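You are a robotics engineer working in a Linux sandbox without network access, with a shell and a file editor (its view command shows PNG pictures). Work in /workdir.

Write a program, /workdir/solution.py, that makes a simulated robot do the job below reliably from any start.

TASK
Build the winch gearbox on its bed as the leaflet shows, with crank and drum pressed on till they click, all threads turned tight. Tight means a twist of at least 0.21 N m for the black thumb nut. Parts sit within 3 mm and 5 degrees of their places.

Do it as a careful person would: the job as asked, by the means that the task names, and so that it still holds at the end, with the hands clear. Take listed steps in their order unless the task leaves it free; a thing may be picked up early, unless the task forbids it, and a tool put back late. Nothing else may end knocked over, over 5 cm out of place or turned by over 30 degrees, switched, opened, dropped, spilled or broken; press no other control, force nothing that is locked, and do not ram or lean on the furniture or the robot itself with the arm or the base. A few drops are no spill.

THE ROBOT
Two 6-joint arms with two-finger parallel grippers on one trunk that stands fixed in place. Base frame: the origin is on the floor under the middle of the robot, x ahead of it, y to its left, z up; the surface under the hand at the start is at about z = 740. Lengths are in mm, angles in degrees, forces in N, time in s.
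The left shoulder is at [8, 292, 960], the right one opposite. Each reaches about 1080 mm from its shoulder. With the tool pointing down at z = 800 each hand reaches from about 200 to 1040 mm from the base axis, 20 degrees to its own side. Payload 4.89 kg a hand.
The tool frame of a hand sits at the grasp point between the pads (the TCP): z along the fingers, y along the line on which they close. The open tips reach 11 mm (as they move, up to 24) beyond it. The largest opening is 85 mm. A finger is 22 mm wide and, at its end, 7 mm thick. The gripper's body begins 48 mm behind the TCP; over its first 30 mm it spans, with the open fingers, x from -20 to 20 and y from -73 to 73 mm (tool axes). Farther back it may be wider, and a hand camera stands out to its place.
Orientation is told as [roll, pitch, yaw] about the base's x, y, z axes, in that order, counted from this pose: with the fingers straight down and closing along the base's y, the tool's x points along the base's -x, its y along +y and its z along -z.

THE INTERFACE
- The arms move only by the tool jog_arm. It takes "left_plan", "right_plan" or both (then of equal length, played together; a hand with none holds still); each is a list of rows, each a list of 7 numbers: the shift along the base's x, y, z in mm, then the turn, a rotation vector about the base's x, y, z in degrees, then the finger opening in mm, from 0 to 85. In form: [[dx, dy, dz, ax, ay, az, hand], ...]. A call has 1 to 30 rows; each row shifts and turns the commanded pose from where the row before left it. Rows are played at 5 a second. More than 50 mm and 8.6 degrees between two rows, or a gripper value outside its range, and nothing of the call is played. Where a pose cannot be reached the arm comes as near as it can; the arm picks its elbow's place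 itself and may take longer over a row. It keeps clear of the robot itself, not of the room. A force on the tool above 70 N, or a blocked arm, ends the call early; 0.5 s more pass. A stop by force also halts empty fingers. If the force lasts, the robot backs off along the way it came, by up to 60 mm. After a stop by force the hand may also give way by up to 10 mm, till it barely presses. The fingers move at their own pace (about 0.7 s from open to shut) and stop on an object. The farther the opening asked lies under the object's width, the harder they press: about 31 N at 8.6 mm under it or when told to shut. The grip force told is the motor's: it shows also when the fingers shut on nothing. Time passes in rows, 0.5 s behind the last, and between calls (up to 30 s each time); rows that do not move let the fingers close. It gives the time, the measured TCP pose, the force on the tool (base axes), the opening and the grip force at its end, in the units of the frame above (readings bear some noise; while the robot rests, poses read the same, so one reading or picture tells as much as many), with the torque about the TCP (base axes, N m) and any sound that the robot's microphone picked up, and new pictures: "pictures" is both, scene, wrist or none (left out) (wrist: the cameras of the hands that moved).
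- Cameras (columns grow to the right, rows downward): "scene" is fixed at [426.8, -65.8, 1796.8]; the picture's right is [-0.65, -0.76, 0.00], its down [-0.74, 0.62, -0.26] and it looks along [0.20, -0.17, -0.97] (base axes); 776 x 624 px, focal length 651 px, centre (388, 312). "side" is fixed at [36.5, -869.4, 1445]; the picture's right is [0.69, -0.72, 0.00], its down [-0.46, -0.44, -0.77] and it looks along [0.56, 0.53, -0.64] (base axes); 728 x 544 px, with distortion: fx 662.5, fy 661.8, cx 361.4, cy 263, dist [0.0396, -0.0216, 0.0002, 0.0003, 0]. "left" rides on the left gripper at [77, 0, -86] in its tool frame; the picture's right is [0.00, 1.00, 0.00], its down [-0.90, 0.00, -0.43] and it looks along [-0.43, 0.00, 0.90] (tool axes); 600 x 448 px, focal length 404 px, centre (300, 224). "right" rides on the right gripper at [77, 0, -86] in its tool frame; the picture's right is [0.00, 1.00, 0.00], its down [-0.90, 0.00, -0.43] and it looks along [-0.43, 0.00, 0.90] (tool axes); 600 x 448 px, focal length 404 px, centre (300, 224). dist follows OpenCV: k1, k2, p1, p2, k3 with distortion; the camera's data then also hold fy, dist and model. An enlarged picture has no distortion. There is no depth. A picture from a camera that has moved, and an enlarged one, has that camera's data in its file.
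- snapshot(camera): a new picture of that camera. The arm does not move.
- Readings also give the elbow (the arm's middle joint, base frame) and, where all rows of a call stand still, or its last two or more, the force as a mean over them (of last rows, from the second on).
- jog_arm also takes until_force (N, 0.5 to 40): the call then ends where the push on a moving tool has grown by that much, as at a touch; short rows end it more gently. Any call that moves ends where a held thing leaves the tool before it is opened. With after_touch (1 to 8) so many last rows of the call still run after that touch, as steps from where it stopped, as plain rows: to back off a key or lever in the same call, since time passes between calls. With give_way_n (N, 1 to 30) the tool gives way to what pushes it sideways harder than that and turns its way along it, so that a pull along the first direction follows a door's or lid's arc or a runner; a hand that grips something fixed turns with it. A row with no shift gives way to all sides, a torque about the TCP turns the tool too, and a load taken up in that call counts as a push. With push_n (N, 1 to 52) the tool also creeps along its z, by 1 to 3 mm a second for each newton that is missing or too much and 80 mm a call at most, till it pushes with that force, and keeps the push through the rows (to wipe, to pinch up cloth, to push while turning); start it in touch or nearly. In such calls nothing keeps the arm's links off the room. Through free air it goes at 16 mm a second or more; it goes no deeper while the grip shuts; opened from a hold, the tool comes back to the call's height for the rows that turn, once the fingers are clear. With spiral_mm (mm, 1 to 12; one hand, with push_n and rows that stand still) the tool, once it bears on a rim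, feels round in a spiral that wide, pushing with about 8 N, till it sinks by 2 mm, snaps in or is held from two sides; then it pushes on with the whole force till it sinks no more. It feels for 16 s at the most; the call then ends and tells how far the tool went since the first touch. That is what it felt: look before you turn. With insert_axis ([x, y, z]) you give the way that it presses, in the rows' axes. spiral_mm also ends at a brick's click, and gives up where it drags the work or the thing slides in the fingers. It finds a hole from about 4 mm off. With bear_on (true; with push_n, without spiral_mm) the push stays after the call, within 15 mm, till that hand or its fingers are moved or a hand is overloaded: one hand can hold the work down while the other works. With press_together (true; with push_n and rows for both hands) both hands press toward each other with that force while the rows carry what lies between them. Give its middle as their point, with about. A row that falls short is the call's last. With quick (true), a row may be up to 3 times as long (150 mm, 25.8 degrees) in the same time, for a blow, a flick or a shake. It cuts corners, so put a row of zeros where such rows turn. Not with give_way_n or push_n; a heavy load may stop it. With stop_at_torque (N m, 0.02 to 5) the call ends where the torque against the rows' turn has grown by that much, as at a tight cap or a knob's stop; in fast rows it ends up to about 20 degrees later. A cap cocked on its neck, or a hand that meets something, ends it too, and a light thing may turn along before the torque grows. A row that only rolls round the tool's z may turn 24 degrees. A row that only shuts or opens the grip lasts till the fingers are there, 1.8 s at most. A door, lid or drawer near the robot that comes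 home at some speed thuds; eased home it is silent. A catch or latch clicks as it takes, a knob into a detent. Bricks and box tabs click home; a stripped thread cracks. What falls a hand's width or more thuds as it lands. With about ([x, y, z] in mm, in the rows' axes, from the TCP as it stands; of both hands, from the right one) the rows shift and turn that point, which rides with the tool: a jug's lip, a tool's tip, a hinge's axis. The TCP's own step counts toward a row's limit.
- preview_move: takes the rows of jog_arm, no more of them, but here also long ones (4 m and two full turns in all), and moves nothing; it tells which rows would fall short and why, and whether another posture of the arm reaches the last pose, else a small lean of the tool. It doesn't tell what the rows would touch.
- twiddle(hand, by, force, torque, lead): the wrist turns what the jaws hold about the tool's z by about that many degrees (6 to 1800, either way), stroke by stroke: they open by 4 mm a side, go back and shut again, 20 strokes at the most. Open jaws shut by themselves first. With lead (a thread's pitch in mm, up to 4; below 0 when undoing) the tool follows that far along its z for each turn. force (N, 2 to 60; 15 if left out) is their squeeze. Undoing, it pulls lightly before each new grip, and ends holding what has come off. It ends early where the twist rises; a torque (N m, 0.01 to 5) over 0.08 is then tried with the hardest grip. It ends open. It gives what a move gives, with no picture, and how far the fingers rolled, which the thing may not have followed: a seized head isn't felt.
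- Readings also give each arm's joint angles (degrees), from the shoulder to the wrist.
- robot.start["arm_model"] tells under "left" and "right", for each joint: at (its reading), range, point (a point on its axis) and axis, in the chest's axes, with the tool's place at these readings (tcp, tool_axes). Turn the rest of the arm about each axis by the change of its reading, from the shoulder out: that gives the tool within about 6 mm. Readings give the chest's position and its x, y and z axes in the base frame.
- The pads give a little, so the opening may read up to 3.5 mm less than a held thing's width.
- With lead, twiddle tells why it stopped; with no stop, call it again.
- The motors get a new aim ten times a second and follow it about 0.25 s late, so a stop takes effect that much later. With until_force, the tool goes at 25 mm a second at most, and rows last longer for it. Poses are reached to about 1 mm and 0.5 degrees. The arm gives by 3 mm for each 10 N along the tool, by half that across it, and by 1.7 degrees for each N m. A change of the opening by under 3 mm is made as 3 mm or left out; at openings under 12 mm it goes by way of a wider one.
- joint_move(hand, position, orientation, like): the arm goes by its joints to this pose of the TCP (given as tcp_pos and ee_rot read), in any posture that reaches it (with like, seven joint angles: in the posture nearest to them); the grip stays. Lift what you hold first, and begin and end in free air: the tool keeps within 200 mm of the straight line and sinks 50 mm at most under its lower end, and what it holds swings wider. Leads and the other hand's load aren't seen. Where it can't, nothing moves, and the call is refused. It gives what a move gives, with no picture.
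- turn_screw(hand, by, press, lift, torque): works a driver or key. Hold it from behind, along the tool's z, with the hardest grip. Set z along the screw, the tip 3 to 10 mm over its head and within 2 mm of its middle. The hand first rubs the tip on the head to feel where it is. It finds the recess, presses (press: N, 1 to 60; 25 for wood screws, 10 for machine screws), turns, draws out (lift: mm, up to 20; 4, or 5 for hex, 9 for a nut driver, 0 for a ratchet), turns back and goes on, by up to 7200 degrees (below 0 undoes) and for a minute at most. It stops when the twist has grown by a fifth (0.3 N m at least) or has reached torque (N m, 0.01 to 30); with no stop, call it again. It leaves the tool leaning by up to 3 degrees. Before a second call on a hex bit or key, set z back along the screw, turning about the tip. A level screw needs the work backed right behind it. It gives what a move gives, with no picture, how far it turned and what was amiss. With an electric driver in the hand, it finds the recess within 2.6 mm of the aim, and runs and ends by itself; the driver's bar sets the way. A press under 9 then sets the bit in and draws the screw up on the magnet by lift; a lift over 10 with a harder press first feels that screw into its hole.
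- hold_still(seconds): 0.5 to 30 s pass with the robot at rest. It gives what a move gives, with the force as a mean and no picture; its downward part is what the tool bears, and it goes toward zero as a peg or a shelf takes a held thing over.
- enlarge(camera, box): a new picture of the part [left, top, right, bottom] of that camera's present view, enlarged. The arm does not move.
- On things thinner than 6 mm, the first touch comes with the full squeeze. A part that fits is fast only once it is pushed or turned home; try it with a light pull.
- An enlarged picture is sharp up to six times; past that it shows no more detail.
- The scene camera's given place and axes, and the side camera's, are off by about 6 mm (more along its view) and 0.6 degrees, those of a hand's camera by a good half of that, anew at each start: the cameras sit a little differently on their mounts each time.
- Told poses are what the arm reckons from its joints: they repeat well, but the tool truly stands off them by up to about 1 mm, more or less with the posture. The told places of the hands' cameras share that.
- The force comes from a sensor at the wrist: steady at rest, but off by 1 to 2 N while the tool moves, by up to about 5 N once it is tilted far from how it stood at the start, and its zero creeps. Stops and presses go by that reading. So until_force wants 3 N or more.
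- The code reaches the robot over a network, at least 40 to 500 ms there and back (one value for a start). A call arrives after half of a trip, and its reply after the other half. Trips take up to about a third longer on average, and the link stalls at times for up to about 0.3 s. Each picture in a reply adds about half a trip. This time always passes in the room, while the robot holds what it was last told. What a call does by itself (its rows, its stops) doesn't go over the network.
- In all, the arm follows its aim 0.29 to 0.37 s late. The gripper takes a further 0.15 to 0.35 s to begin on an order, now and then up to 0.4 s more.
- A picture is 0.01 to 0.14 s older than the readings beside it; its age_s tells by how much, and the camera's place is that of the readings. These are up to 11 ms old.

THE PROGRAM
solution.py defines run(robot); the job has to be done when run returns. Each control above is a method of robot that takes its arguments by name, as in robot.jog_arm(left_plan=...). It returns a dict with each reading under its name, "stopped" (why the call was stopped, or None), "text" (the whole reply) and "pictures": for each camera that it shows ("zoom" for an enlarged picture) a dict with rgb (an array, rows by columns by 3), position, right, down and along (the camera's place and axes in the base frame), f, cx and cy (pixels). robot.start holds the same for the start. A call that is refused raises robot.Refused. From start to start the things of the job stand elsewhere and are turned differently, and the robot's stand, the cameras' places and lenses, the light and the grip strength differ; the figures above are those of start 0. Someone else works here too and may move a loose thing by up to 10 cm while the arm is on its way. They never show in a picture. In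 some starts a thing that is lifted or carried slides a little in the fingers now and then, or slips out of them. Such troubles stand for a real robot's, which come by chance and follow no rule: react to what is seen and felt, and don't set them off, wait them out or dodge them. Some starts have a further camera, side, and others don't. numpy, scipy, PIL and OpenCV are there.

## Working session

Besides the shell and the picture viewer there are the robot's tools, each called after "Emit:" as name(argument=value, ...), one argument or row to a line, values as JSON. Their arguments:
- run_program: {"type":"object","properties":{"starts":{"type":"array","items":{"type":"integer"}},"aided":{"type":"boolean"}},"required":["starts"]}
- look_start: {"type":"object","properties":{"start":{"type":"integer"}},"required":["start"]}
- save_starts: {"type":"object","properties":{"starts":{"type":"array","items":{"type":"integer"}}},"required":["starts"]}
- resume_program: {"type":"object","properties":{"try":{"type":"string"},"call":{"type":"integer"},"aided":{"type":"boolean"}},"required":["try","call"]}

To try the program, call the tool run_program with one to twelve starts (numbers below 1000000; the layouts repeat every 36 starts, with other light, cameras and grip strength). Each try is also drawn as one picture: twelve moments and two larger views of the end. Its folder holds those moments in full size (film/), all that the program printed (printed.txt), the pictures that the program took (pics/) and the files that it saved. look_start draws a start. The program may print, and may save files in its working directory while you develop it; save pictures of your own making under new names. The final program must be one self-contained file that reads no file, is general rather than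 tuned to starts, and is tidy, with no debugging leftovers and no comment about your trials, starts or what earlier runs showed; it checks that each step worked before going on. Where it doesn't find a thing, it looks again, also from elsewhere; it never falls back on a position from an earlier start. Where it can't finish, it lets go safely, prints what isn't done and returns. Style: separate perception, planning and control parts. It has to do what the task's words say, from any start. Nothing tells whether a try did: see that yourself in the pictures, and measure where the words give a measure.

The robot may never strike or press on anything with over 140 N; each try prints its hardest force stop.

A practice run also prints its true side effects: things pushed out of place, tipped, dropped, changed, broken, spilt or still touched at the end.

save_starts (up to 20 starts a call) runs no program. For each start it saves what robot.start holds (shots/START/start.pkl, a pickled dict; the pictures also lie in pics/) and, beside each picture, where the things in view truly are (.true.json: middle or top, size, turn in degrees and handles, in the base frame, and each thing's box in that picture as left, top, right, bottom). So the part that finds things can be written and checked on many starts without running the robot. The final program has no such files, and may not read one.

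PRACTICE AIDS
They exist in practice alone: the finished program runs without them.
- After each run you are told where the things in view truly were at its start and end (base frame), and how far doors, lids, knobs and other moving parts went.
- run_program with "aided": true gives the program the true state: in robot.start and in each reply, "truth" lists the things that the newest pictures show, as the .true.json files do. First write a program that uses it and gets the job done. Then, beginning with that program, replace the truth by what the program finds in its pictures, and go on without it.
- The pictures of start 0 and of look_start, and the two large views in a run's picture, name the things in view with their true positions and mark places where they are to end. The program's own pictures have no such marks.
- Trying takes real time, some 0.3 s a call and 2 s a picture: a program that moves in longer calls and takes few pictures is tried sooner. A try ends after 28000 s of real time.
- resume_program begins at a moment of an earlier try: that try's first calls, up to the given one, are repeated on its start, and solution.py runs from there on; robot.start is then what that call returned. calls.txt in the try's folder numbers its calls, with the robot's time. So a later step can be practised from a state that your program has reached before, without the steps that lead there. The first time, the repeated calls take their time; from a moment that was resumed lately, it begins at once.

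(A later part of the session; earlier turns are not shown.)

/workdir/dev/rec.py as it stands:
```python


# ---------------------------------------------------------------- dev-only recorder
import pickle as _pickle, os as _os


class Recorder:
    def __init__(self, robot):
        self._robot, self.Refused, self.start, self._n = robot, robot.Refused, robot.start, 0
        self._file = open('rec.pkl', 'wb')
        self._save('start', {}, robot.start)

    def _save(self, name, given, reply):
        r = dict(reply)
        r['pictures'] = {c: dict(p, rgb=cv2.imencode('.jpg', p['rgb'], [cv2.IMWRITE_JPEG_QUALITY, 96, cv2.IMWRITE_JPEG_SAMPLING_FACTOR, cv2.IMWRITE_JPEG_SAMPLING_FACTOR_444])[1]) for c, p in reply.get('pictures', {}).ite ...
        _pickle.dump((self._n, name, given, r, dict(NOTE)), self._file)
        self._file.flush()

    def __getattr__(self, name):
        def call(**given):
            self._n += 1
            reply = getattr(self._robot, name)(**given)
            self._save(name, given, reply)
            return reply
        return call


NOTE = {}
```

View /workdir/dev/t.png

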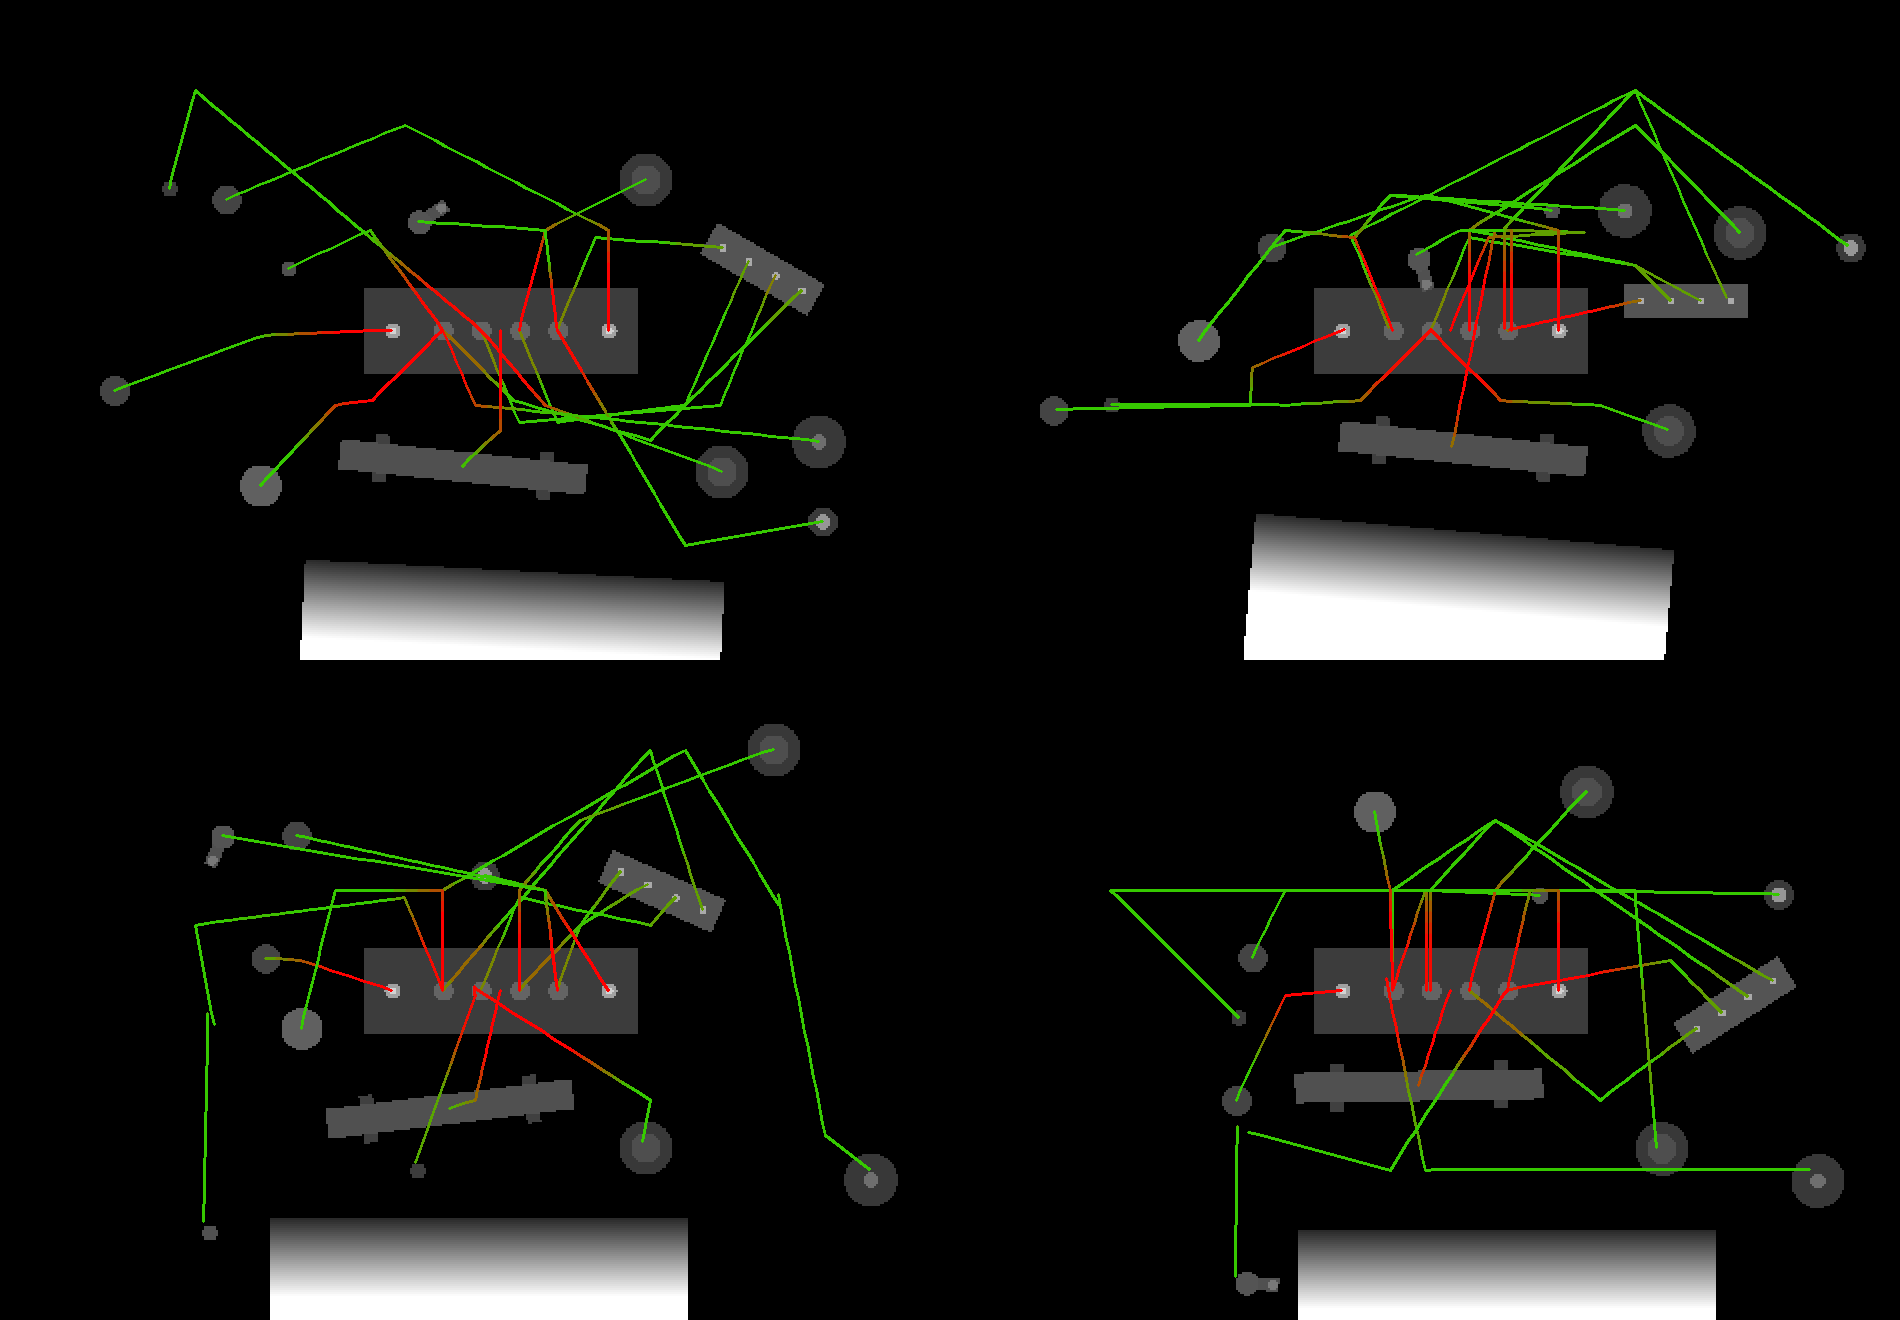

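```bash
cd /workdir && ls && wc -l src/* && cat mk.sh && cat src/00_head.py src/10_kit.py
```

```text
dev
mk.sh
pics
runs
shots
solution.py
src
start0
  110 src/00_head.py
  183 src/10_kit.py
  222 src/20_views.py
  223 src/22_find.py
  319 src/30_plan.py
  163 src/40_arm.py
  155 src/45_scout.py
  209 src/50_job.py
 1584 total
#!/bin/bash
# mk.sh [harness]: builds solution.py from src/, with a dev harness appended if one is named
cd /workdir
python3 - "$@" <<'PY'
import glob, sys
text = "\n\n".join(open(f).read().rstrip("\n") + "\n" for f in sorted(glob.glob("src/*.py")))
if len(sys.argv) > 1:
    text += open("dev/rec.py").read() + "\n" + open(sys.argv[1]).read()
open("solution.py", "w").write(text)
compile(text, "solution.py", "exec")
PY
"""Builds the winch gearbox on its bed, in the order of the leaflet.

Units are mm, degrees and N; places are in the robot's base frame unless said otherwise.
The file has five parts: geometry, the kit, perception, planning, and control.
"""
import itertools
from collections import Counter
from dataclasses import dataclass, field
from functools import cache

import cv2
import numpy as np
from scipy.optimize import least_squares
from scipy.spatial import ConvexHull
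from scipy.spatial.transform import Rotation


class Trouble(Exception):
    """Something did not go as planned; the text says what."""


# ======================================================================================
# Geometry
# ======================================================================================

UP = np.array([0.0, 0.0, 1.0])
FINGERS_DOWN = np.diag([-1.0, 1.0, -1.0])


def turned(vector):
    """The rotation matrix of a rotation vector."""
    return Rotation.from_rotvec(np.asarray(vector, float), degrees=True).as_matrix()


def heading(degrees):
    """The level unit vector at that angle from x."""
    a = np.radians(degrees)
    return np.stack([np.cos(a), np.sin(a), np.zeros_like(a)], -1)


def bearing(vector):
    return float(np.degrees(np.arctan2(vector[1], vector[0])))


def wrapped(angle, period=360.0):
    return (angle + period / 2) % period - period / 2


def circle(radius, z=0.0, count=24, x=0.0):
    return radius * heading(np.arange(count) * 360.0 / count) + [x, 0.0, z]


def grid(*axes):
    """All combinations of the given values, one per row."""
    return np.stack(np.meshgrid(*axes, indexing="ij"), -1).reshape(-1, len(axes)).astype(float)


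@dataclass
class Pose:
    at: np.ndarray
    axes: np.ndarray = field(default_factory=lambda: np.eye(3))

    @staticmethod
    def level(at, yaw=0.0):
        return Pose(np.array(at, float), turned(UP * yaw))

    @property
    def yaw(self):
        return bearing(self.axes[:, 0])

    def __call__(self, points):
        return np.asarray(points, float) @ self.axes.T + self.at

    def __matmul__(self, other):
        return Pose(self(other.at), self.axes @ other.axes)

    def inverse(self):
        return Pose(-self.axes.T @ self.at, self.axes.T)

    def shifted(self, by):
        return Pose(self.at + by, self.axes)


def box(low, high):
    return grid(*zip(low, high))


def cylinder(radius, bottom, top, x=0.0, count=20):
    return np.vstack([circle(radius, bottom, count, x), circle(radius, top, count, x)])


# A stance is a tool pose written as [x, y, z, roll, lean, yaw]. The lean is a turn about the
# line on which the fingers close; a positive one raises the hand camera.
ROLL, LEAN, YAW = 3, 4, 5


def tool_axes(stances):
    return Rotation.from_euler("xyz", np.asarray(stances)[..., 3:], degrees=True).as_matrix() @ FINGERS_DOWN


def tool_pose(stance):
    return Pose(np.array(stance[:3], float), tool_axes(stance))


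def stance_of(pose):
    return np.append(pose.at, Rotation.from_matrix(pose.axes @ FINGERS_DOWN).as_euler("xyz", degrees=True))


def raised(stances, by):
    return np.asarray(stances, float) + [0, 0, by, 0, 0, 0]
# ======================================================================================
# The kit and the robot
# ======================================================================================

@dataclass(eq=False)
class Kind:
    """A kind of thing. A part's frame has z along its bore and its origin in the middle of its foot."""
    name: str
    colour: str
    bodies: list            # convex bodies that enclose it
    painted: list = None    # convex bodies that its colour fills, where these differ
    rings: list = ()        # round edges seen from above: (x, z, radius)
    width: float = 0.0      # between the fingers
    zone: tuple = (0, 0)    # the heights between which the fingers may hold it
    tips: float = 0.0       # the best height for the finger tips
    period: float = 0.0     # the turn after which it looks the same; 0 for round parts
    sides: tuple = (0,)     # the turns of the hand from which it can be held
    toothed: bool = False
    reversible: bool = False    # whether it may go in upside down

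    @property
    def height(self):
        return max(body[:, 2].max() for body in self.painted or self.bodies)


@dataclass(eq=False)
class Thing:
    kind: Kind
    pose: Pose

    @property
    def middle(self):
        return self.pose(UP * self.kind.height / 2)

    @property
    def upright(self):
        return self.pose.axes[2, 2] > 0.995

    def bodies(self):
        return [self.pose(body) for body in self.kind.bodies]

    def painted(self):
        return [self.pose(body) for body in self.kind.painted or self.kind.bodies]


def flipped(kind, pose):
    """The pose of the part turned upside down in its place."""
    return pose @ Pose(UP * kind.height, turned([180, 0, 0]))


# The bed's frame lies on the bench under its middle, with x from CRANK to DRUM.
SHAFTS = 38.1 * np.array([-1.5, -0.5, 0.5, 1.5])
POSTS = np.array([-108.25, 108.25])
PLATE_TOP, BUSH_TOP, POST_TOP, AXLE_TOP, STUD_TOP = 10.0, 30.0, 61.0, 72.0, 85.0
BUSH_RINGS = [(0, BUSH_TOP - 0.6, 10.0), (0, BUSH_TOP, 5.4), (0, BUSH_TOP - 1.3, 4.1)]
RACK_SLOTS = np.array([-45.0, -15.0, 15.0, 45.0])
RACK_FLOOR = 5.0


def spacer(name, colour, height):
    rings = [(0, height - 0.4, 8.0), (0, height, 5.2), (0, height - 1.0, 4.2)]
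    return Kind(name, colour, [cylinder(8, 0, height)], rings=rings, width=16, zone=(0, height), tips=2.5,
                reversible=True)


def shaft_rings(top):
    return [(0, top - 1.6, 7.6), (0, top, 6.1), (0, top, 4.3)]


def bridge_rings():
    holes = zip([*POSTS, *SHAFTS], [4.25, 4.25, 7.75, 4.25, 4.25, 7.75])
    return [ring for x, radius in holes for ring in ((x, 6.5, radius), (x, 8.0, radius + 1.5))]


WHEEL_RINGS = [(0, 8.0, 18.4), (0, 7.6, 22.0)]
AXLE = Kind("axle", "steel", [cylinder(4, 0, 60)], [cylinder(3.6, 58.6, 60)], [(0, 60, 2.6), (0, 58.6, 4.0)],
            width=8, zone=(24, 58), tips=32, reversible=True)
SHORT_SPACER = spacer("short spacer", "blue", 10)
LONG_SPACER = spacer("long spacer", "orange", 20)
PINION = Kind("crank pinion", "yellow", [cylinder(15, 0, 9), cylinder(7.5, 9, 55)],
              [cylinder(12.5, 0, 8), cylinder(7.5, 8, 55)], shaft_rings(55),
              width=15, zone=(11, 53), tips=28, toothed=True)
DOUBLE_GEAR = Kind("double gear", "purple", [cylinder(27, 0, 8), cylinder(15, 8, 19)],
                   [cylinder(25, 0, 8), cylinder(13, 8, 19)], [(0, 19, 4.25), (0, 19, 9.2)] + WHEEL_RINGS,
                   width=29, zone=(9, 19), tips=10.5, toothed=True)
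DRUM_GEAR = Kind("drum gear", "teal", [cylinder(27, 0, 8), cylinder(7.5, 8, 35)],
                 [cylinder(25, 0, 8), cylinder(7.5, 8, 35)], shaft_rings(35) + WHEEL_RINGS,
                 width=15, zone=(11, 33), tips=12, toothed=True)
BRIDGE = Kind("bridge", "grey", [box([-124, -15, 0], [124, 15, 8])], rings=bridge_rings(),
              width=30, zone=(0, 8), tips=-2, period=180, reversible=True)
NUT = Kind("thumb nut", "black", [cylinder(14.8, 3, 14), cylinder(10, 0, 3)], rings=[(0, 14, 4.3), (0, 14, 14.5)],
           width=29, zone=(3, 14), tips=3)
CRANK_BODY = [cylinder(12, 0, 22), box([0, -6.5, 14], [32, 6.5, 20])]
CRANK = Kind("crank", "yellow", CRANK_BODY + [cylinder(5, 20, 40, x=26)], CRANK_BODY, [(0, 22, 11.7), (26, 39.5, 4.6)],
             width=24, zone=(0, 22), tips=3, period=360, sides=(0, 180, 25, -25, 155, -155))
DRUM = Kind("drum", "teal", [cylinder(21, 0, 3), cylinder(13.5, 3, 25), cylinder(21, 25, 28)], rings=[(0, 28, 20.8)],
            width=42, zone=(0, 28), tips=1.5)

RACK = Kind("axle rack", "wood", [box([-62, -18, 0], [62, 18, 22])])
REST = Kind("bridge rest", "wood", [box([x - 7, -24, 0], [x + 7, 24, 12]) for x in (-82, 82)])
# The leaflet's frame lies in the middle of its front edge, with x away from the reader.
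LEAFLET = Kind("leaflet", "paper", [np.array([[x, y, z] for y in (-210, 210)
                                              for x, z in ((0, 0), (193, 0), (193, 265))], float)])
PLATE = Kind("bed", "slate", [box([-137, -43, 0], [137, 43, PLATE_TOP])])
BED = ([PLATE]
       + [Kind("bush", colour, [cylinder(10, PLATE_TOP, BUSH_TOP, x)])
          for x, colour in zip(SHAFTS, ("yellow", "grey", "grey", "teal"))]
       + [Kind("label", colour, [box([x - 27, -40, PLATE_TOP - 1], [x + 27, -21, PLATE_TOP])])
          for x, colour in ((-57, "yellow"), (57, "teal"))]
       + [Kind("post", "steel", [cylinder(8, PLATE_TOP, POST_TOP, x), cylinder(4, POST_TOP, STUD_TOP, x)])
          for x in POSTS])


@dataclass
class Seat:
    """Where a part belongs on the bed, with the heights of its foot on the way there."""
    title: str
    kind: Kind
    x: float
    entry: float          # where it meets its hole or pin
    rest: float           # how far it slides on
    home: float = None    # where it ends when screwed or pressed

    def pose(self, bed, z):
        return bed @ Pose.level([self.x, 0, z])


STEPS = ([Seat(f"axle {k + 1}", AXLE, x, BUSH_TOP, 12) for k, x in enumerate(SHAFTS)]
         + [Seat("short spacer", SHORT_SPACER, SHAFTS[2], AXLE_TOP, BUSH_TOP),
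            Seat("long spacer", LONG_SPACER, SHAFTS[3], AXLE_TOP, BUSH_TOP),
            Seat("crank pinion", PINION, SHAFTS[0], AXLE_TOP, BUSH_TOP),
            Seat("first double gear", DOUBLE_GEAR, SHAFTS[1], AXLE_TOP, BUSH_TOP),
            Seat("second double gear", DOUBLE_GEAR, SHAFTS[2], AXLE_TOP, BUSH_TOP + 10),
            Seat("drum gear", DRUM_GEAR, SHAFTS[3], AXLE_TOP, BUSH_TOP + 20),
            Seat("bridge", BRIDGE, 0, STUD_TOP, POST_TOP)]
         + [Seat(f"thumb nut {k + 1}", NUT, x, STUD_TOP, 77, 69) for k, x in enumerate(POSTS)]
         + [Seat("drum", DRUM, SHAFTS[3], STUD_TOP, 72, 71), Seat("crank", CRANK, SHAFTS[0], STUD_TOP, 72, 71)])
KIT = Counter(seat.kind for seat in STEPS)
THREAD_PITCH, NUT_TORQUE = 1.25, 0.3

# Hue, its spread, and the ranges of saturation and value, after white_balance.
COLOURS = {
    "blue": [(224, 26, (0.3, 2), (0.15, 2))],
    "orange": [(19, 9, (0.68, 2), (0.22, 2))],
    "yellow": [(49, 11, (0.58, 2), (0.3, 2))],
    "purple": [(322, 28, (0.14, 2), (0.1, 2))],
    "teal": [(165, 22, (0.25, 2), (0.12, 2))],
    "red": [(0, 12, (0.5, 2), (0.2, 2))],
    "black": [(0, 200, (-1, 0.28), (-1, 0.6)), (0, 200, (-1, 2), (-1, 0.17))],
    "grey": [(0, 200, (-1, 0.24), (0.38, 2))],
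    "steel": [(0, 200, (-1, 0.3), (0.35, 2))],
    "paper": [(0, 200, (-1, 0.2), (0.5, 2))],
    "slate": [(0, 200, (-1, 0.3), (0.15, 0.5))],
    "wood": [(30, 12, (0.24, 0.68), (0.2, 2))],
}

BENCH_TOP = 740.0
# Opposite corners, from the bed: of the bench, and of the builder's own part of it less a safe border.
BENCH_AREA = np.array([[-330.0, -1000.0, 0.0], [430.0, 900.0, 0.0]])
CARRY_AREA = np.array([[-240.0, -480.0, 0.0], [330.0, 350.0, 0.0]])
SHOULDERS = {"left": np.array([60.0, 420.0, 960.0]), "right": np.array([60.0, -420.0, 960.0])}
WRIST_OFFSETS = {"left": -134.0, "right": 134.0}
UPPER_ARM, FOREARM, WRIST_LINK, HAND_LENGTH = 425.0, 392.2, 100.0, 242.0
PARKED = {"left": np.array([420.0, 480.0, 1120.0, 0, 0, 0]), "right": np.array([450.0, -600.0, 1120.0, 0, 0, 0])}
CAMERA_AT, CAMERA_TILT = np.array([77.0, 0.0, -86.0]), 25.5
FULL_OPENING, PAD_HALF_WIDTH, PAD_LENGTH = 85.0, 11.0, 37.0
WRIST_BODIES = [cylinder(42, -290, -80), box([58, -22, -133], [114, 22, -77]), box([30, -12, -125], [60, 12, -95])]


def tip_depth(opening):
    """How far the finger tips reach beyond the TCP."""
    return np.interp(opening, [0, 12, 25, 40, 60, 85], [24.0, 24.3, 23.9, 22.6, 19.0, 11.0])


def finger_bodies(opening, margin=0.0):
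    """Pads, links and palm in the tool frame."""
    inner, tip = opening / 2 - margin, tip_depth(opening) + margin
    wide, span = PAD_HALF_WIDTH + margin, 63 + opening / 8
    pad = np.vstack([box([-wide, inner, tip], [wide, inner + 8 + 2 * margin, tip]),
                     box([-wide, inner, tip - 40], [wide, inner + 20 + 2 * margin, tip - 40])])
    link = np.vstack([box([-wide - 3, inner + 2, tip - 36], [wide + 3, inner + 28, tip - 36]),
                      box([-wide - 9, min(inner, 8), -55], [wide + 9, span, -55])])
    return [body * [1, side, 1] for body in (pad, link) for side in (1, -1)] + [box([-21, -span, -80], [21, span, -48])]
```

```bash
cd /workdir && cat src/20_views.py src/22_find.py
```

```text
# ======================================================================================
# Perception: pictures
# ======================================================================================

WOOD = np.array([140.0, 108.0, 72.0])
NEUTRALS = {"black", "grey", "steel", "paper", "slate"}


def camera_pose(picture):
    axes = np.column_stack([picture["right"], picture["down"], picture["along"]])
    return Pose(np.array(picture["position"], float), Rotation.from_matrix(axes).as_matrix())


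def project(picture, camera, points):
    local = (np.asarray(points, float) - camera.at) @ camera.axes
    return local[..., :2] / np.maximum(local[..., 2:], 1.0) * picture["f"] + [picture["cx"] - 0.5, picture["cy"] - 0.5]


def white_balance(rgb, otherwise):
    """Gains that give the bench top its known colour, if the picture shows enough of it."""
    hue, sat, val = cv2.split(cv2.cvtColor(rgb.astype(np.float32) / 255, cv2.COLOR_RGB2HSV))
    wood = (hue > 12) & (hue < 55) & (sat > 0.18) & (sat < 0.7) & (val > 0.2)
    return WOOD / np.median(rgb[wood], 0) if wood.mean() > 0.15 else otherwise


def band(values, low, high, soft):
    """1 between low and high, fading to 0 over the given width at both ends."""
    return np.clip(np.minimum(values - low, high - values) / soft + 0.5, 0, 1)


class View:
    """A hand camera's picture. The mount is the camera's true pose in the frame of its told one;
    `fingers` holds the convex bodies of the hand."""

    def __init__(self, picture, mount, gains, fingers):
        self.picture, self.fingers, self._maps = picture, fingers, {}
        self.rgb = picture["rgb"].astype(np.float32) * np.float32(gains / 255)
        self.shape = self.rgb.shape[:2]
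        self.remount(mount)

    def remount(self, mount):
        self.camera = camera_pose(self.picture) @ mount
        self.clear = 1 - self.outline(self.fingers).astype(np.float32)

    def project(self, points):
        return project(self.picture, self.camera, points)

    def on_plane(self, pixels, z):
        flat = (np.asarray(pixels, float) + 0.5 - [self.picture["cx"], self.picture["cy"]]) / self.picture["f"]
        rays = np.concatenate([flat, np.ones_like(flat[..., :1])], -1) @ self.camera.axes.T
        return self.camera.at + rays * (z - self.camera.at[2]) / rays[..., 2:]

    def depth(self, points):
        return (points - self.camera.at) @ self.camera.axes[:, 2]

    def scale(self, point):
        """Pixels per mm at that place."""
        return self.picture["f"] / max(self.depth(point), 1.0)

    def sample(self, image, points):
        pixels = self.project(points).astype(np.float32)
        rows = pixels.reshape(-1, pixels.shape[-2], 2)
        values = np.concatenate([cv2.remap(image, rows[k:k + 30000], None, cv2.INTER_LINEAR)
                                 for k in range(0, len(rows), 30000)])
        return values.reshape(pixels.shape[:-1] + image.shape[2:])

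    def outline(self, bodies, window=None):
        """The mask of convex bodies, in the whole picture or in [left, top, right, bottom]."""
        left, top, right, bottom = window or (0, 0, self.shape[1], self.shape[0])
        mask = np.zeros((bottom - top, right - left), np.uint8)
        for body in bodies:
            ahead = self.depth(body) - 25
            front = ahead > 0
            if front.any():
                share = ahead[front, None] / (ahead[front, None] - ahead[~front])
                cut = body[front, None] + share[..., None] * (body[~front] - body[front, None])
                pixels = self.project(np.vstack([body[front], cut.reshape(-1, 3)])) - [left, top]
                cv2.fillConvexPoly(mask, cv2.convexHull(np.round(pixels * 16).astype(np.int32)), 1, shift=4)
        return mask

    def clear_of(self, things, colour, point):
        """The clear part of the picture, less the things of like colour and those before the point."""
        alike = NEUTRALS if colour in NEUTRALS else {colour}
        bodies = [body for thing in things for body in thing.bodies() if thing.kind.colour in alike
                  or (body[:, 2].max() > point[2] and self.depth(body.mean(0)) < self.depth(point))]
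        return self.clear * (1 - self.outline(bodies))

    def smooth(self, sigma):
        """The picture's square root, blurred by so many pixels."""
        key = round(max(sigma, 0.6), 1)
        if key not in self._maps:
            self._maps[key] = cv2.GaussianBlur(np.sqrt(self.rgb), (0, 0), key)
        return self._maps[key]

    def colour(self, name):
        """How much each pixel looks like that colour, from 0 to 1."""
        if name not in self._maps:
            hue, sat, val = cv2.split(cv2.cvtColor(cv2.GaussianBlur(self.rgb, (0, 0), 0.7), cv2.COLOR_RGB2HSV))
            total = np.zeros(self.shape, np.float32)
            for middle, spread, sats, vals in COLOURS[name]:
                total = np.maximum(total, band(wrapped(hue - middle), -spread, spread, 6)
                                   * band(sat, *sats, 0.06) * band(val, *vals, 0.05))
            self._maps[name] = total.astype(np.float32)
        return self._maps[name]


def climb(score, start, steps, rounds=4, reach=2):
    """Coarse-to-fine search for the values with the best score, which takes rows of values."""
    best, steps = np.array(start, float), np.array(steps, float)
    offsets = grid(*[np.arange(-reach, reach + 1) if step else [0] for step in steps])
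    for _ in range(rounds):
        for _ in range(4):
            winner = offsets[np.argmax(score(best + offsets * steps))]
            best = best + winner * steps
            if np.abs(winner).max() < reach:
                break
        steps = steps / 2
    return best


# ======================================================================================
# Perception: fitting round edges
# ======================================================================================

class Rings:
    """The round edges (x, z, radius) of something in a given pose. It is tried out in other places
    by rows [dx, dy, dz, turn about its own z]."""

    def __init__(self, rings, pose, count=36):
        self.pose = pose
        self.points = np.vstack([circle(radius, z, count, x) for x, z, radius in rings])
        self.normals = np.tile(circle(1.0, count=count), (len(rings), 1))

    def placed(self, rows, outward):
        points = self.points + outward * self.normals
        along, across = heading(rows[:, 3])[:, None], heading(rows[:, 3] + 90)[:, None]
        return self.pose(points[:, :1] * along + points[:, 1:2] * across + points[:, 2:] * UP) + rows[:, None, :3]

    def steps(self, view, rows, width, outward=0.0):
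        """The colour step across each edge point; 0 where it is hidden."""
        outer, inner = self.placed(rows, outward + width), self.placed(rows, outward - width)
        image = view.smooth(0.6 * width * view.scale(self.pose.at))
        step = np.linalg.norm(view.sample(image, outer) - view.sample(image, inner), axis=-1)
        return step * (view.sample(view.clear, outer) > 0.99) * (view.sample(view.clear, inner) > 0.99)

    def score(self, view, rows, width=None):
        width = width or max(0.25, 0.7 / view.scale(self.pose.at))
        return np.sqrt(self.steps(view, rows, width) + 0.01).mean(-1)

    def support(self, view, row):
        """The share of the visible edge points at which the picture has its strongest step close by."""
        width = max(0.3, 0.8 / view.scale(self.pose.at))
        steps = np.array([self.steps(view, row[None], width, k * width)[0] for k in range(-3, 4)])
        found = (np.abs(steps.argmax(0) - 3) <= 1) & (steps.max(0) > 0.025)
        return found.sum() / max(np.count_nonzero(steps[3]), 0.4 * len(found))

    def moved(self, row):
        return (self.pose @ Pose.level([0, 0, 0], row[3])).shifted(row[:3])


def fit_rings(view, rings, guess, reach, turning=False):
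    """Shifts a pose sideways, and turns it if asked, till its rings lie on edges.
    Gives the pose and how well the picture supports it."""
    edges, step = Rings(rings, guess), max(0.5, reach / 12)
    swing = np.degrees(1.3 / np.abs(edges.points[:, 0]).max()) if turning else 0.0
    span = np.arange(-reach, reach + 0.01, step)
    rows = grid(span, span, [0], swing * np.arange(-3, 4) if turning else [0])
    row = rows[np.argmax(edges.score(view, rows, step))]
    row = climb(lambda rows: edges.score(view, rows), row, [step / 2, step / 2, 0, swing / 2])
    return edges.moved(row), edges.support(view, row)


def sight_held(view, kind, tool, hold):
    """The part's pose in the tool frame after any slide along the pads."""
    edges, slides = Rings(kind.rings, tool @ hold), np.column_stack([tool.axes[:, ::2].T, [0, 0]])
    span = np.arange(-9, 9.1, 0.5)
    shifts = grid(span, span)
    shift = shifts[np.argmax(edges.score(view, shifts @ slides, 0.5) - 0.001 * np.linalg.norm(shifts, axis=1))]
    shift = climb(lambda rows: edges.score(view, rows @ slides), shift, [0.25, 0.25])
    before, after = (view.project(edges.placed(row[None], 0)).mean((0, 1)) for row in (np.zeros(4), shift @ slides))
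    slid = np.linalg.norm(after - before) / view.scale(edges.pose.at) > 1.2
    return hold.shifted([shift[0], 0, shift[1]]) if slid and edges.support(view, shift @ slides) > 0.45 else hold


def sight_on_pin(views, kind, pose, rises):
    """By which of the rises the part sits over this pose; None if it is not on that upright line."""
    edges, rows = Rings(kind.rings, pose), grid([0], [0], rises, [0])
    row = rows[np.argmax(sum(edges.score(view, rows, 0.6) for view in views))]
    supports = [fit_rings(view, kind.rings, edges.moved(row), 1.0, kind.period > 0)[1] for view in views]
    return row[2] if np.median(supports) > 0.45 else None


def calibrate(views, bed, bed_known):
    """How the hand camera truly sits and, unless known, where the bed is, from views of its bushes."""
    row_of_bushes = [(x, z, radius) for x in SHAFTS for _, z, radius in BUSH_RINGS]
    values = np.zeros(10)
    weights = np.array([0.03] * 3 + [0.3] * 3 + ([100.0] * 4 if bed_known else [0.001, 0.001, 1.0, 0.001]))

    def poses(values):
        return Pose(values[:3], turned(values[3:6])), (bed @ Pose.level([0, 0, 0], values[9])).shifted(values[6:9])

    def misses(values):
        mount, place = poses(values)
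        errors = [(project(view.picture, camera_pose(view.picture) @ mount, place([x, 0, BUSH_TOP])) - pixel)
                  / view.scale(bed.at) for view, x, pixel in sightings]
        return np.append(errors, weights * values)

    for reach in (15.0, 15.0, 2.0):
        mount, place = poses(values)
        sightings = []
        for view in views:
            view.remount(mount)
            whole, _ = fit_rings(view, row_of_bushes, place, reach)
            for x in SHAFTS:
                bush, support = fit_rings(view, BUSH_RINGS, Pose.level(whole([x, 0, 0])), 2.5)
                if support > 0.42:
                    sightings.append((view, x, view.project(bush([0, 0, BUSH_TOP]))))
        fit = least_squares(misses, values, loss="soft_l1", f_scale=0.3)
        values = fit.x
    if len(sightings) < 2.5 * len(views) or np.median(np.abs(fit.fun[:-10])) > 0.3:
        raise Trouble("the bushes are not seen well enough")
    return poses(values)
# ======================================================================================
# Perception: flat things, in maps of the bench seen from above
# ======================================================================================

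class Chart:
    """Several views laid over each other on level planes of a part of the bench."""

    def __init__(self, views, low, high, step=2.0):
        self.views, self.low, self.step = views, np.array(low[:2], float), step
        self.xs, self.ys = (np.arange(a, b, step) for a, b in zip(low[:2], high[:2]))

    def layer(self, picture_of, z):
        """The mean over the views of picture_of(view) at that height, and where any view sees it."""
        points = grid(self.xs, self.ys, [z]).reshape(len(self.xs), len(self.ys), 3)
        weights = [view.sample(view.clear, points) for view in self.views]
        total = sum(w * view.sample(picture_of(view), points) for w, view in zip(weights, self.views))
        weight = sum(weights)
        return (total / np.maximum(weight, 1e-3)).astype(np.float32), (weight > 0.5).astype(np.float32)

    def colour(self, name, z):
        return self.layer(lambda view: view.colour(name), z)

    def mean(self, layer, bodies, yaw, unseen):
        """At every place, the layer's mean under the bodies' footprint turned by yaw."""
        values, seen = layer
        half = int(max(np.linalg.norm(body[:, :2], axis=1).max() for body in bodies) / self.step) + 2
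        kernel = np.zeros((2 * half + 1, 2 * half + 1), np.uint8)
        for body in bodies:
            corners = Pose.level([0, 0, 0], yaw)(body)[:, 1::-1] / self.step + half
            cv2.fillConvexPoly(kernel, cv2.convexHull(np.round(corners * 16).astype(np.int32)), 1, shift=4)
        filled = (values - unseen) * seen
        return cv2.filter2D(filled, -1, np.float32(kernel / kernel.sum()), borderType=cv2.BORDER_CONSTANT) + unseen

    def best(self, score_at, yaws, z):
        """The level pose with the highest score; score_at(yaw) gives a map of scores."""
        top = (-np.inf, None)
        for yaw in yaws:
            scores = score_at(yaw)
            i, j = np.unravel_index(np.argmax(scores), scores.shape)
            if scores[i, j] > top[0]:
                top = (float(scores[i, j]), Pose.level([self.xs[i], self.ys[j], z], yaw))
        return top[1], top[0]


def patch(x0, x1, y0, y1):
    return box([x0, y0, 0], [x1, y1, 0])


def frame_around(half_x, half_y, gap=2.0, width=6.0):
    x, y = half_x + gap, half_y + gap
    return [patch(-x, x, y, y + width), patch(-x, x, -y - width, -y),
            patch(x, x + width, -y, y), patch(-x - width, -x, -y, y)]


def find_bed(views, table):
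    """The bed by its dark plate and its yellow and green bushes; x runs from CRANK to DRUM."""
    chart = Chart(views, [250, -800], [1150, 300], 3.0)
    plate = chart.colour("slate", table + PLATE_TOP)
    yellow, teal = (chart.colour(name, table + BUSH_TOP) for name in ("yellow", "teal"))

    def score(yaw):
        bushes = np.minimum(chart.mean(yellow, [circle(9, x=SHAFTS[0])], yaw, 0),
                            chart.mean(teal, [circle(9, x=SHAFTS[3])], yaw, 0))
        return bushes + chart.mean(plate, [patch(-134, 134, -40, 40)], yaw, 0.3)

    pose, _ = chart.best(score, np.arange(-180, 180, 3), table)
    pose, quality = chart.best(score, pose.yaw + np.arange(-3, 3.1, 0.5), table)
    return pose if quality > 0.9 else None


def find_leaflets(views, bed):
    """The leaflets that stand behind the bed, by the white margin along their front edge."""
    chart = Chart(views, bed.at + [80, -700, 0], bed.at + [420, 1100, 0], 3.0)
    paper, wood = (chart.colour(name, bed.at[2]) for name in ("paper", "wood"))
    free, found = np.ones((len(chart.xs), len(chart.ys)), np.float32), []

    def score(yaw):
        ends = [patch(0, 12, 214, 240), patch(0, 12, -240, -214)]
        return free * (chart.mean(paper, [patch(2, 9, -208, 208)], yaw, 0.45)
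                       + chart.mean(wood, [patch(-12, -3, -208, 208)], yaw, 0.6)
                       + 0.3 * chart.mean(wood, ends, yaw, 0.6))

    for _ in range(2):
        pose, quality = chart.best(score, np.arange(-16, 17, 1.0), bed.at[2])
        if quality > 1.55:
            found.append(Thing(LEAFLET, pose))
            free[:, np.abs(chart.ys - pose.at[1]) < 420] = 0
    return found


def find_clutter(views, bed):
    """Boxes round the neighbour's red tray and orange model."""
    chart = Chart(views, bed.at + [-330, 380, 0], bed.at + [230, 900, 0], 4.0)
    found = []
    for colour, height, margin in (("red", 36.0, 4.0), ("orange", 112.0, 12.0)):
        mask = (chart.colour(colour, bed.at[2] + height - 4)[0] > 0.6).astype(np.uint8)
        _, _, stats, _ = cv2.connectedComponentsWithStats(cv2.morphologyEx(mask, cv2.MORPH_OPEN, np.ones((3, 3))))
        for j, i, dj, di, area in stats[1:]:
            if area * chart.step ** 2 > 1500:
                low = [chart.xs[i] - margin, chart.ys[j] - margin, 0]
                high = [chart.xs[i + di - 1] + margin, chart.ys[j + dj - 1] + margin, height + margin]
                found.append(Thing(Kind("clutter", colour, [box(low, high)]), Pose.level(UP * bed.at[2])))
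    return found


def find_bridge(chart, z):
    """The bridge lying level with its underside at z."""
    grey = chart.colour("grey", z + BRIDGE.height)

    def score(yaw):
        return chart.mean(grey, [patch(-122, 122, -13, 13)], yaw, 0.3) - chart.mean(grey, frame_around(124, 15), yaw, 0.3)

    pose, _ = chart.best(score, np.arange(-180, 0, 4), z)
    pose, quality = chart.best(score, pose.yaw + np.arange(-3, 3.1, 1), z)
    return pose if quality > 0.5 else None


def find_rack(chart, table, axles):
    """The rack by its light top and the ends of the axles in it. Gives it and the filled slots."""
    top, ends = table + RACK.height, table + RACK_FLOOR + AXLE.height
    light = chart.layer(lambda view: np.log(view.rgb[..., 0] + 0.02), top)
    level = float(np.median(light[0][light[1] > 0]))
    wood, steel = chart.colour("wood", top), chart.colour("steel", ends)
    dots = chart.mean(steel, [circle(2.5)], 0, 0) - 1.5 * chart.mean(steel, frame_around(5, 5, 1, 3), 0, 0)
    dots = (cv2.dilate(np.clip(dots, 0, 0.5), np.ones((3, 3))), steel[1])

    def score(yaw):
        inside = [patch(-60, 60, -16, 16)]
        contrast = chart.mean(light, inside, yaw, level) - chart.mean(light, frame_around(62, 18, 1, 5), yaw, level)
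        heads = chart.mean(dots, [circle(1.0, x=x) for x in RACK_SLOTS], yaw, 0)
        return (np.minimum(contrast, 0.35) + heads * 2 / max(axles, 2)) * (chart.mean(wood, inside, yaw, 0.5) > 0.7)

    pose, _ = chart.best(score, np.arange(-180, 0, 4), table)
    pose, quality = chart.best(score, pose.yaw + np.arange(-3, 3.1, 1), table)
    cells = [np.round((pose([x, 0, 0])[:2] - chart.low) / chart.step).astype(int) for x in RACK_SLOTS]
    heads = [dots[0][np.clip(i, 0, len(chart.xs) - 1), np.clip(j, 0, len(chart.ys) - 1)] for i, j in cells]
    filled = sorted(k for k in np.argsort(heads)[::-1][:axles] if heads[k] > 0.1)
    return (pose, filled) if quality > 0.3 else (None, [])


# ======================================================================================
# Perception: small parts, by their outlines
# ======================================================================================

def match_outline(view, clear, kind, pose, reach):
    """Shifts the pose by up to `reach` so that the part's outline covers its colour best.
    The score is the colour's share inside the outline less its share just outside."""
    middle = pose([0, 0, kind.height / 2])
    scale, bodies = view.scale(middle), Thing(kind, pose).painted()
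    rim, shift = max(int(3.5 * scale), 2), int(reach * scale) + 1
    pixels = view.project(np.vstack(bodies))
    (left, top), (right, bottom) = pixels.min(0).astype(int) - rim - 1, pixels.max(0).astype(int) + rim + 3
    if right - left > 1500 or bottom - top > 1500:
        return pose, 0.0
    inside = view.outline(bodies, (left, top, right, bottom))
    around = cv2.dilate(inside, cv2.getStructuringElement(cv2.MORPH_ELLIPSE, (2 * rim + 1,) * 2)) - inside
    size, origin = (right - left + 2 * shift, bottom - top + 2 * shift), np.float32([[1, 0, shift - left], [0, 1, shift - top]])
    seen, colour = (cv2.warpAffine(image, origin, size) for image in (clear, clear * view.colour(kind.colour)))
    shares = []
    for mask in (inside, around):
        mask = np.float32(mask / max(mask.sum(), 1))
        visible = cv2.matchTemplate(seen, mask, cv2.TM_CCORR)
        shares.append(cv2.matchTemplate(colour, mask, cv2.TM_CCORR) / np.maximum(visible, 0.75))
    _, score, _, place = cv2.minMaxLoc(shares[0] - shares[1])
    moved = view.on_plane(view.project(middle) + place - shift, middle[2])
    return pose.shifted(moved - middle), float(score)


def colour_spots(view, clear, kind, table):
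    """Pixels in the middle of patches of the part's colour that are about its size."""
    radius = min(np.linalg.norm(kind.bodies[0][0, :2]), 15.0)
    size = radius * view.scale(view.on_plane(np.array(view.shape[::-1]) / 2, table))
    colour = clear * view.colour(kind.colour)
    dense = cv2.GaussianBlur(colour, (0, 0), 0.8 * size) - cv2.GaussianBlur(colour, (0, 0), 2.5 * size)
    peaks = (dense >= cv2.dilate(dense, np.ones((int(2 * size) + 1,) * 2))) & (dense > 0.12)
    rows, columns = np.nonzero(peaks)
    return np.column_stack([columns, rows])[np.argsort(-dense[rows, columns])[:8]]


def find_upright(view, kind, table, known):
    """Places in this view where such a part may stand, with their scores."""
    clear = view.clear * (1 - view.outline([body for thing in known for body in thing.bodies()]))
    found = []
    for pixel in colour_spots(view, clear, kind, table):
        pose = Pose.level(view.on_plane(pixel, table + kind.height / 2) - UP * kind.height / 2)
        for turns, reach in ((np.arange(0, 360, 20), 14), (np.arange(-12, 13, 4), 3)):
            pose, score = max((match_outline(view, clear, kind, pose @ Pose.level([0, 0, 0], turn), reach)
                               for turn in (turns if kind.period else [0])), key=lambda match: match[1])
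        if score > 0.58:
            found.append((score, Thing(kind, pose)))
    return found


def find_parts(views, kinds, table, known):
    """The best places for the standing parts of these kinds, no two on one spot."""
    matches = [match for kind in kinds for view in views for match in find_upright(view, kind, table, known)]
    found = []
    for _, thing in sorted(matches, key=lambda match: -match[0]):
        apart = all(np.linalg.norm((other.pose.at - thing.pose.at)[:2]) > 24 for other in found)
        if apart and sum(other.kind is thing.kind for other in found) < KIT[thing.kind]:
            found.append(thing)
    return found


def find_bare_spots(chart, table):
    """Places with bare bench top all round."""
    wood, seen = chart.colour("wood", table)
    size = 2 * int(45 / chart.step) + 1
    bare = cv2.blur(wood * seen, (size, size), borderType=cv2.BORDER_CONSTANT) > 0.88
    return grid(chart.xs[::6], chart.ys[::6], [table])[bare[::6, ::6].ravel()]


def sight(view, thing, others):
    """The exact pose of a thing that was seen about there before; None if it is gone."""
    kind = thing.kind
    pose, score = match_outline(view, view.clear_of(others, kind.colour, thing.middle), kind, thing.pose, 12)
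    if not thing.upright:
        return pose if score > 0.4 else None
    for guess, reach in [(pose, 3.0)] * (score > 0.4) + [(thing.pose, 8.0)]:
        pose, support = fit_rings(view, kind.rings, guess, reach, kind.period > 0)
        if support > 0.55:
            return pose
    return None
```

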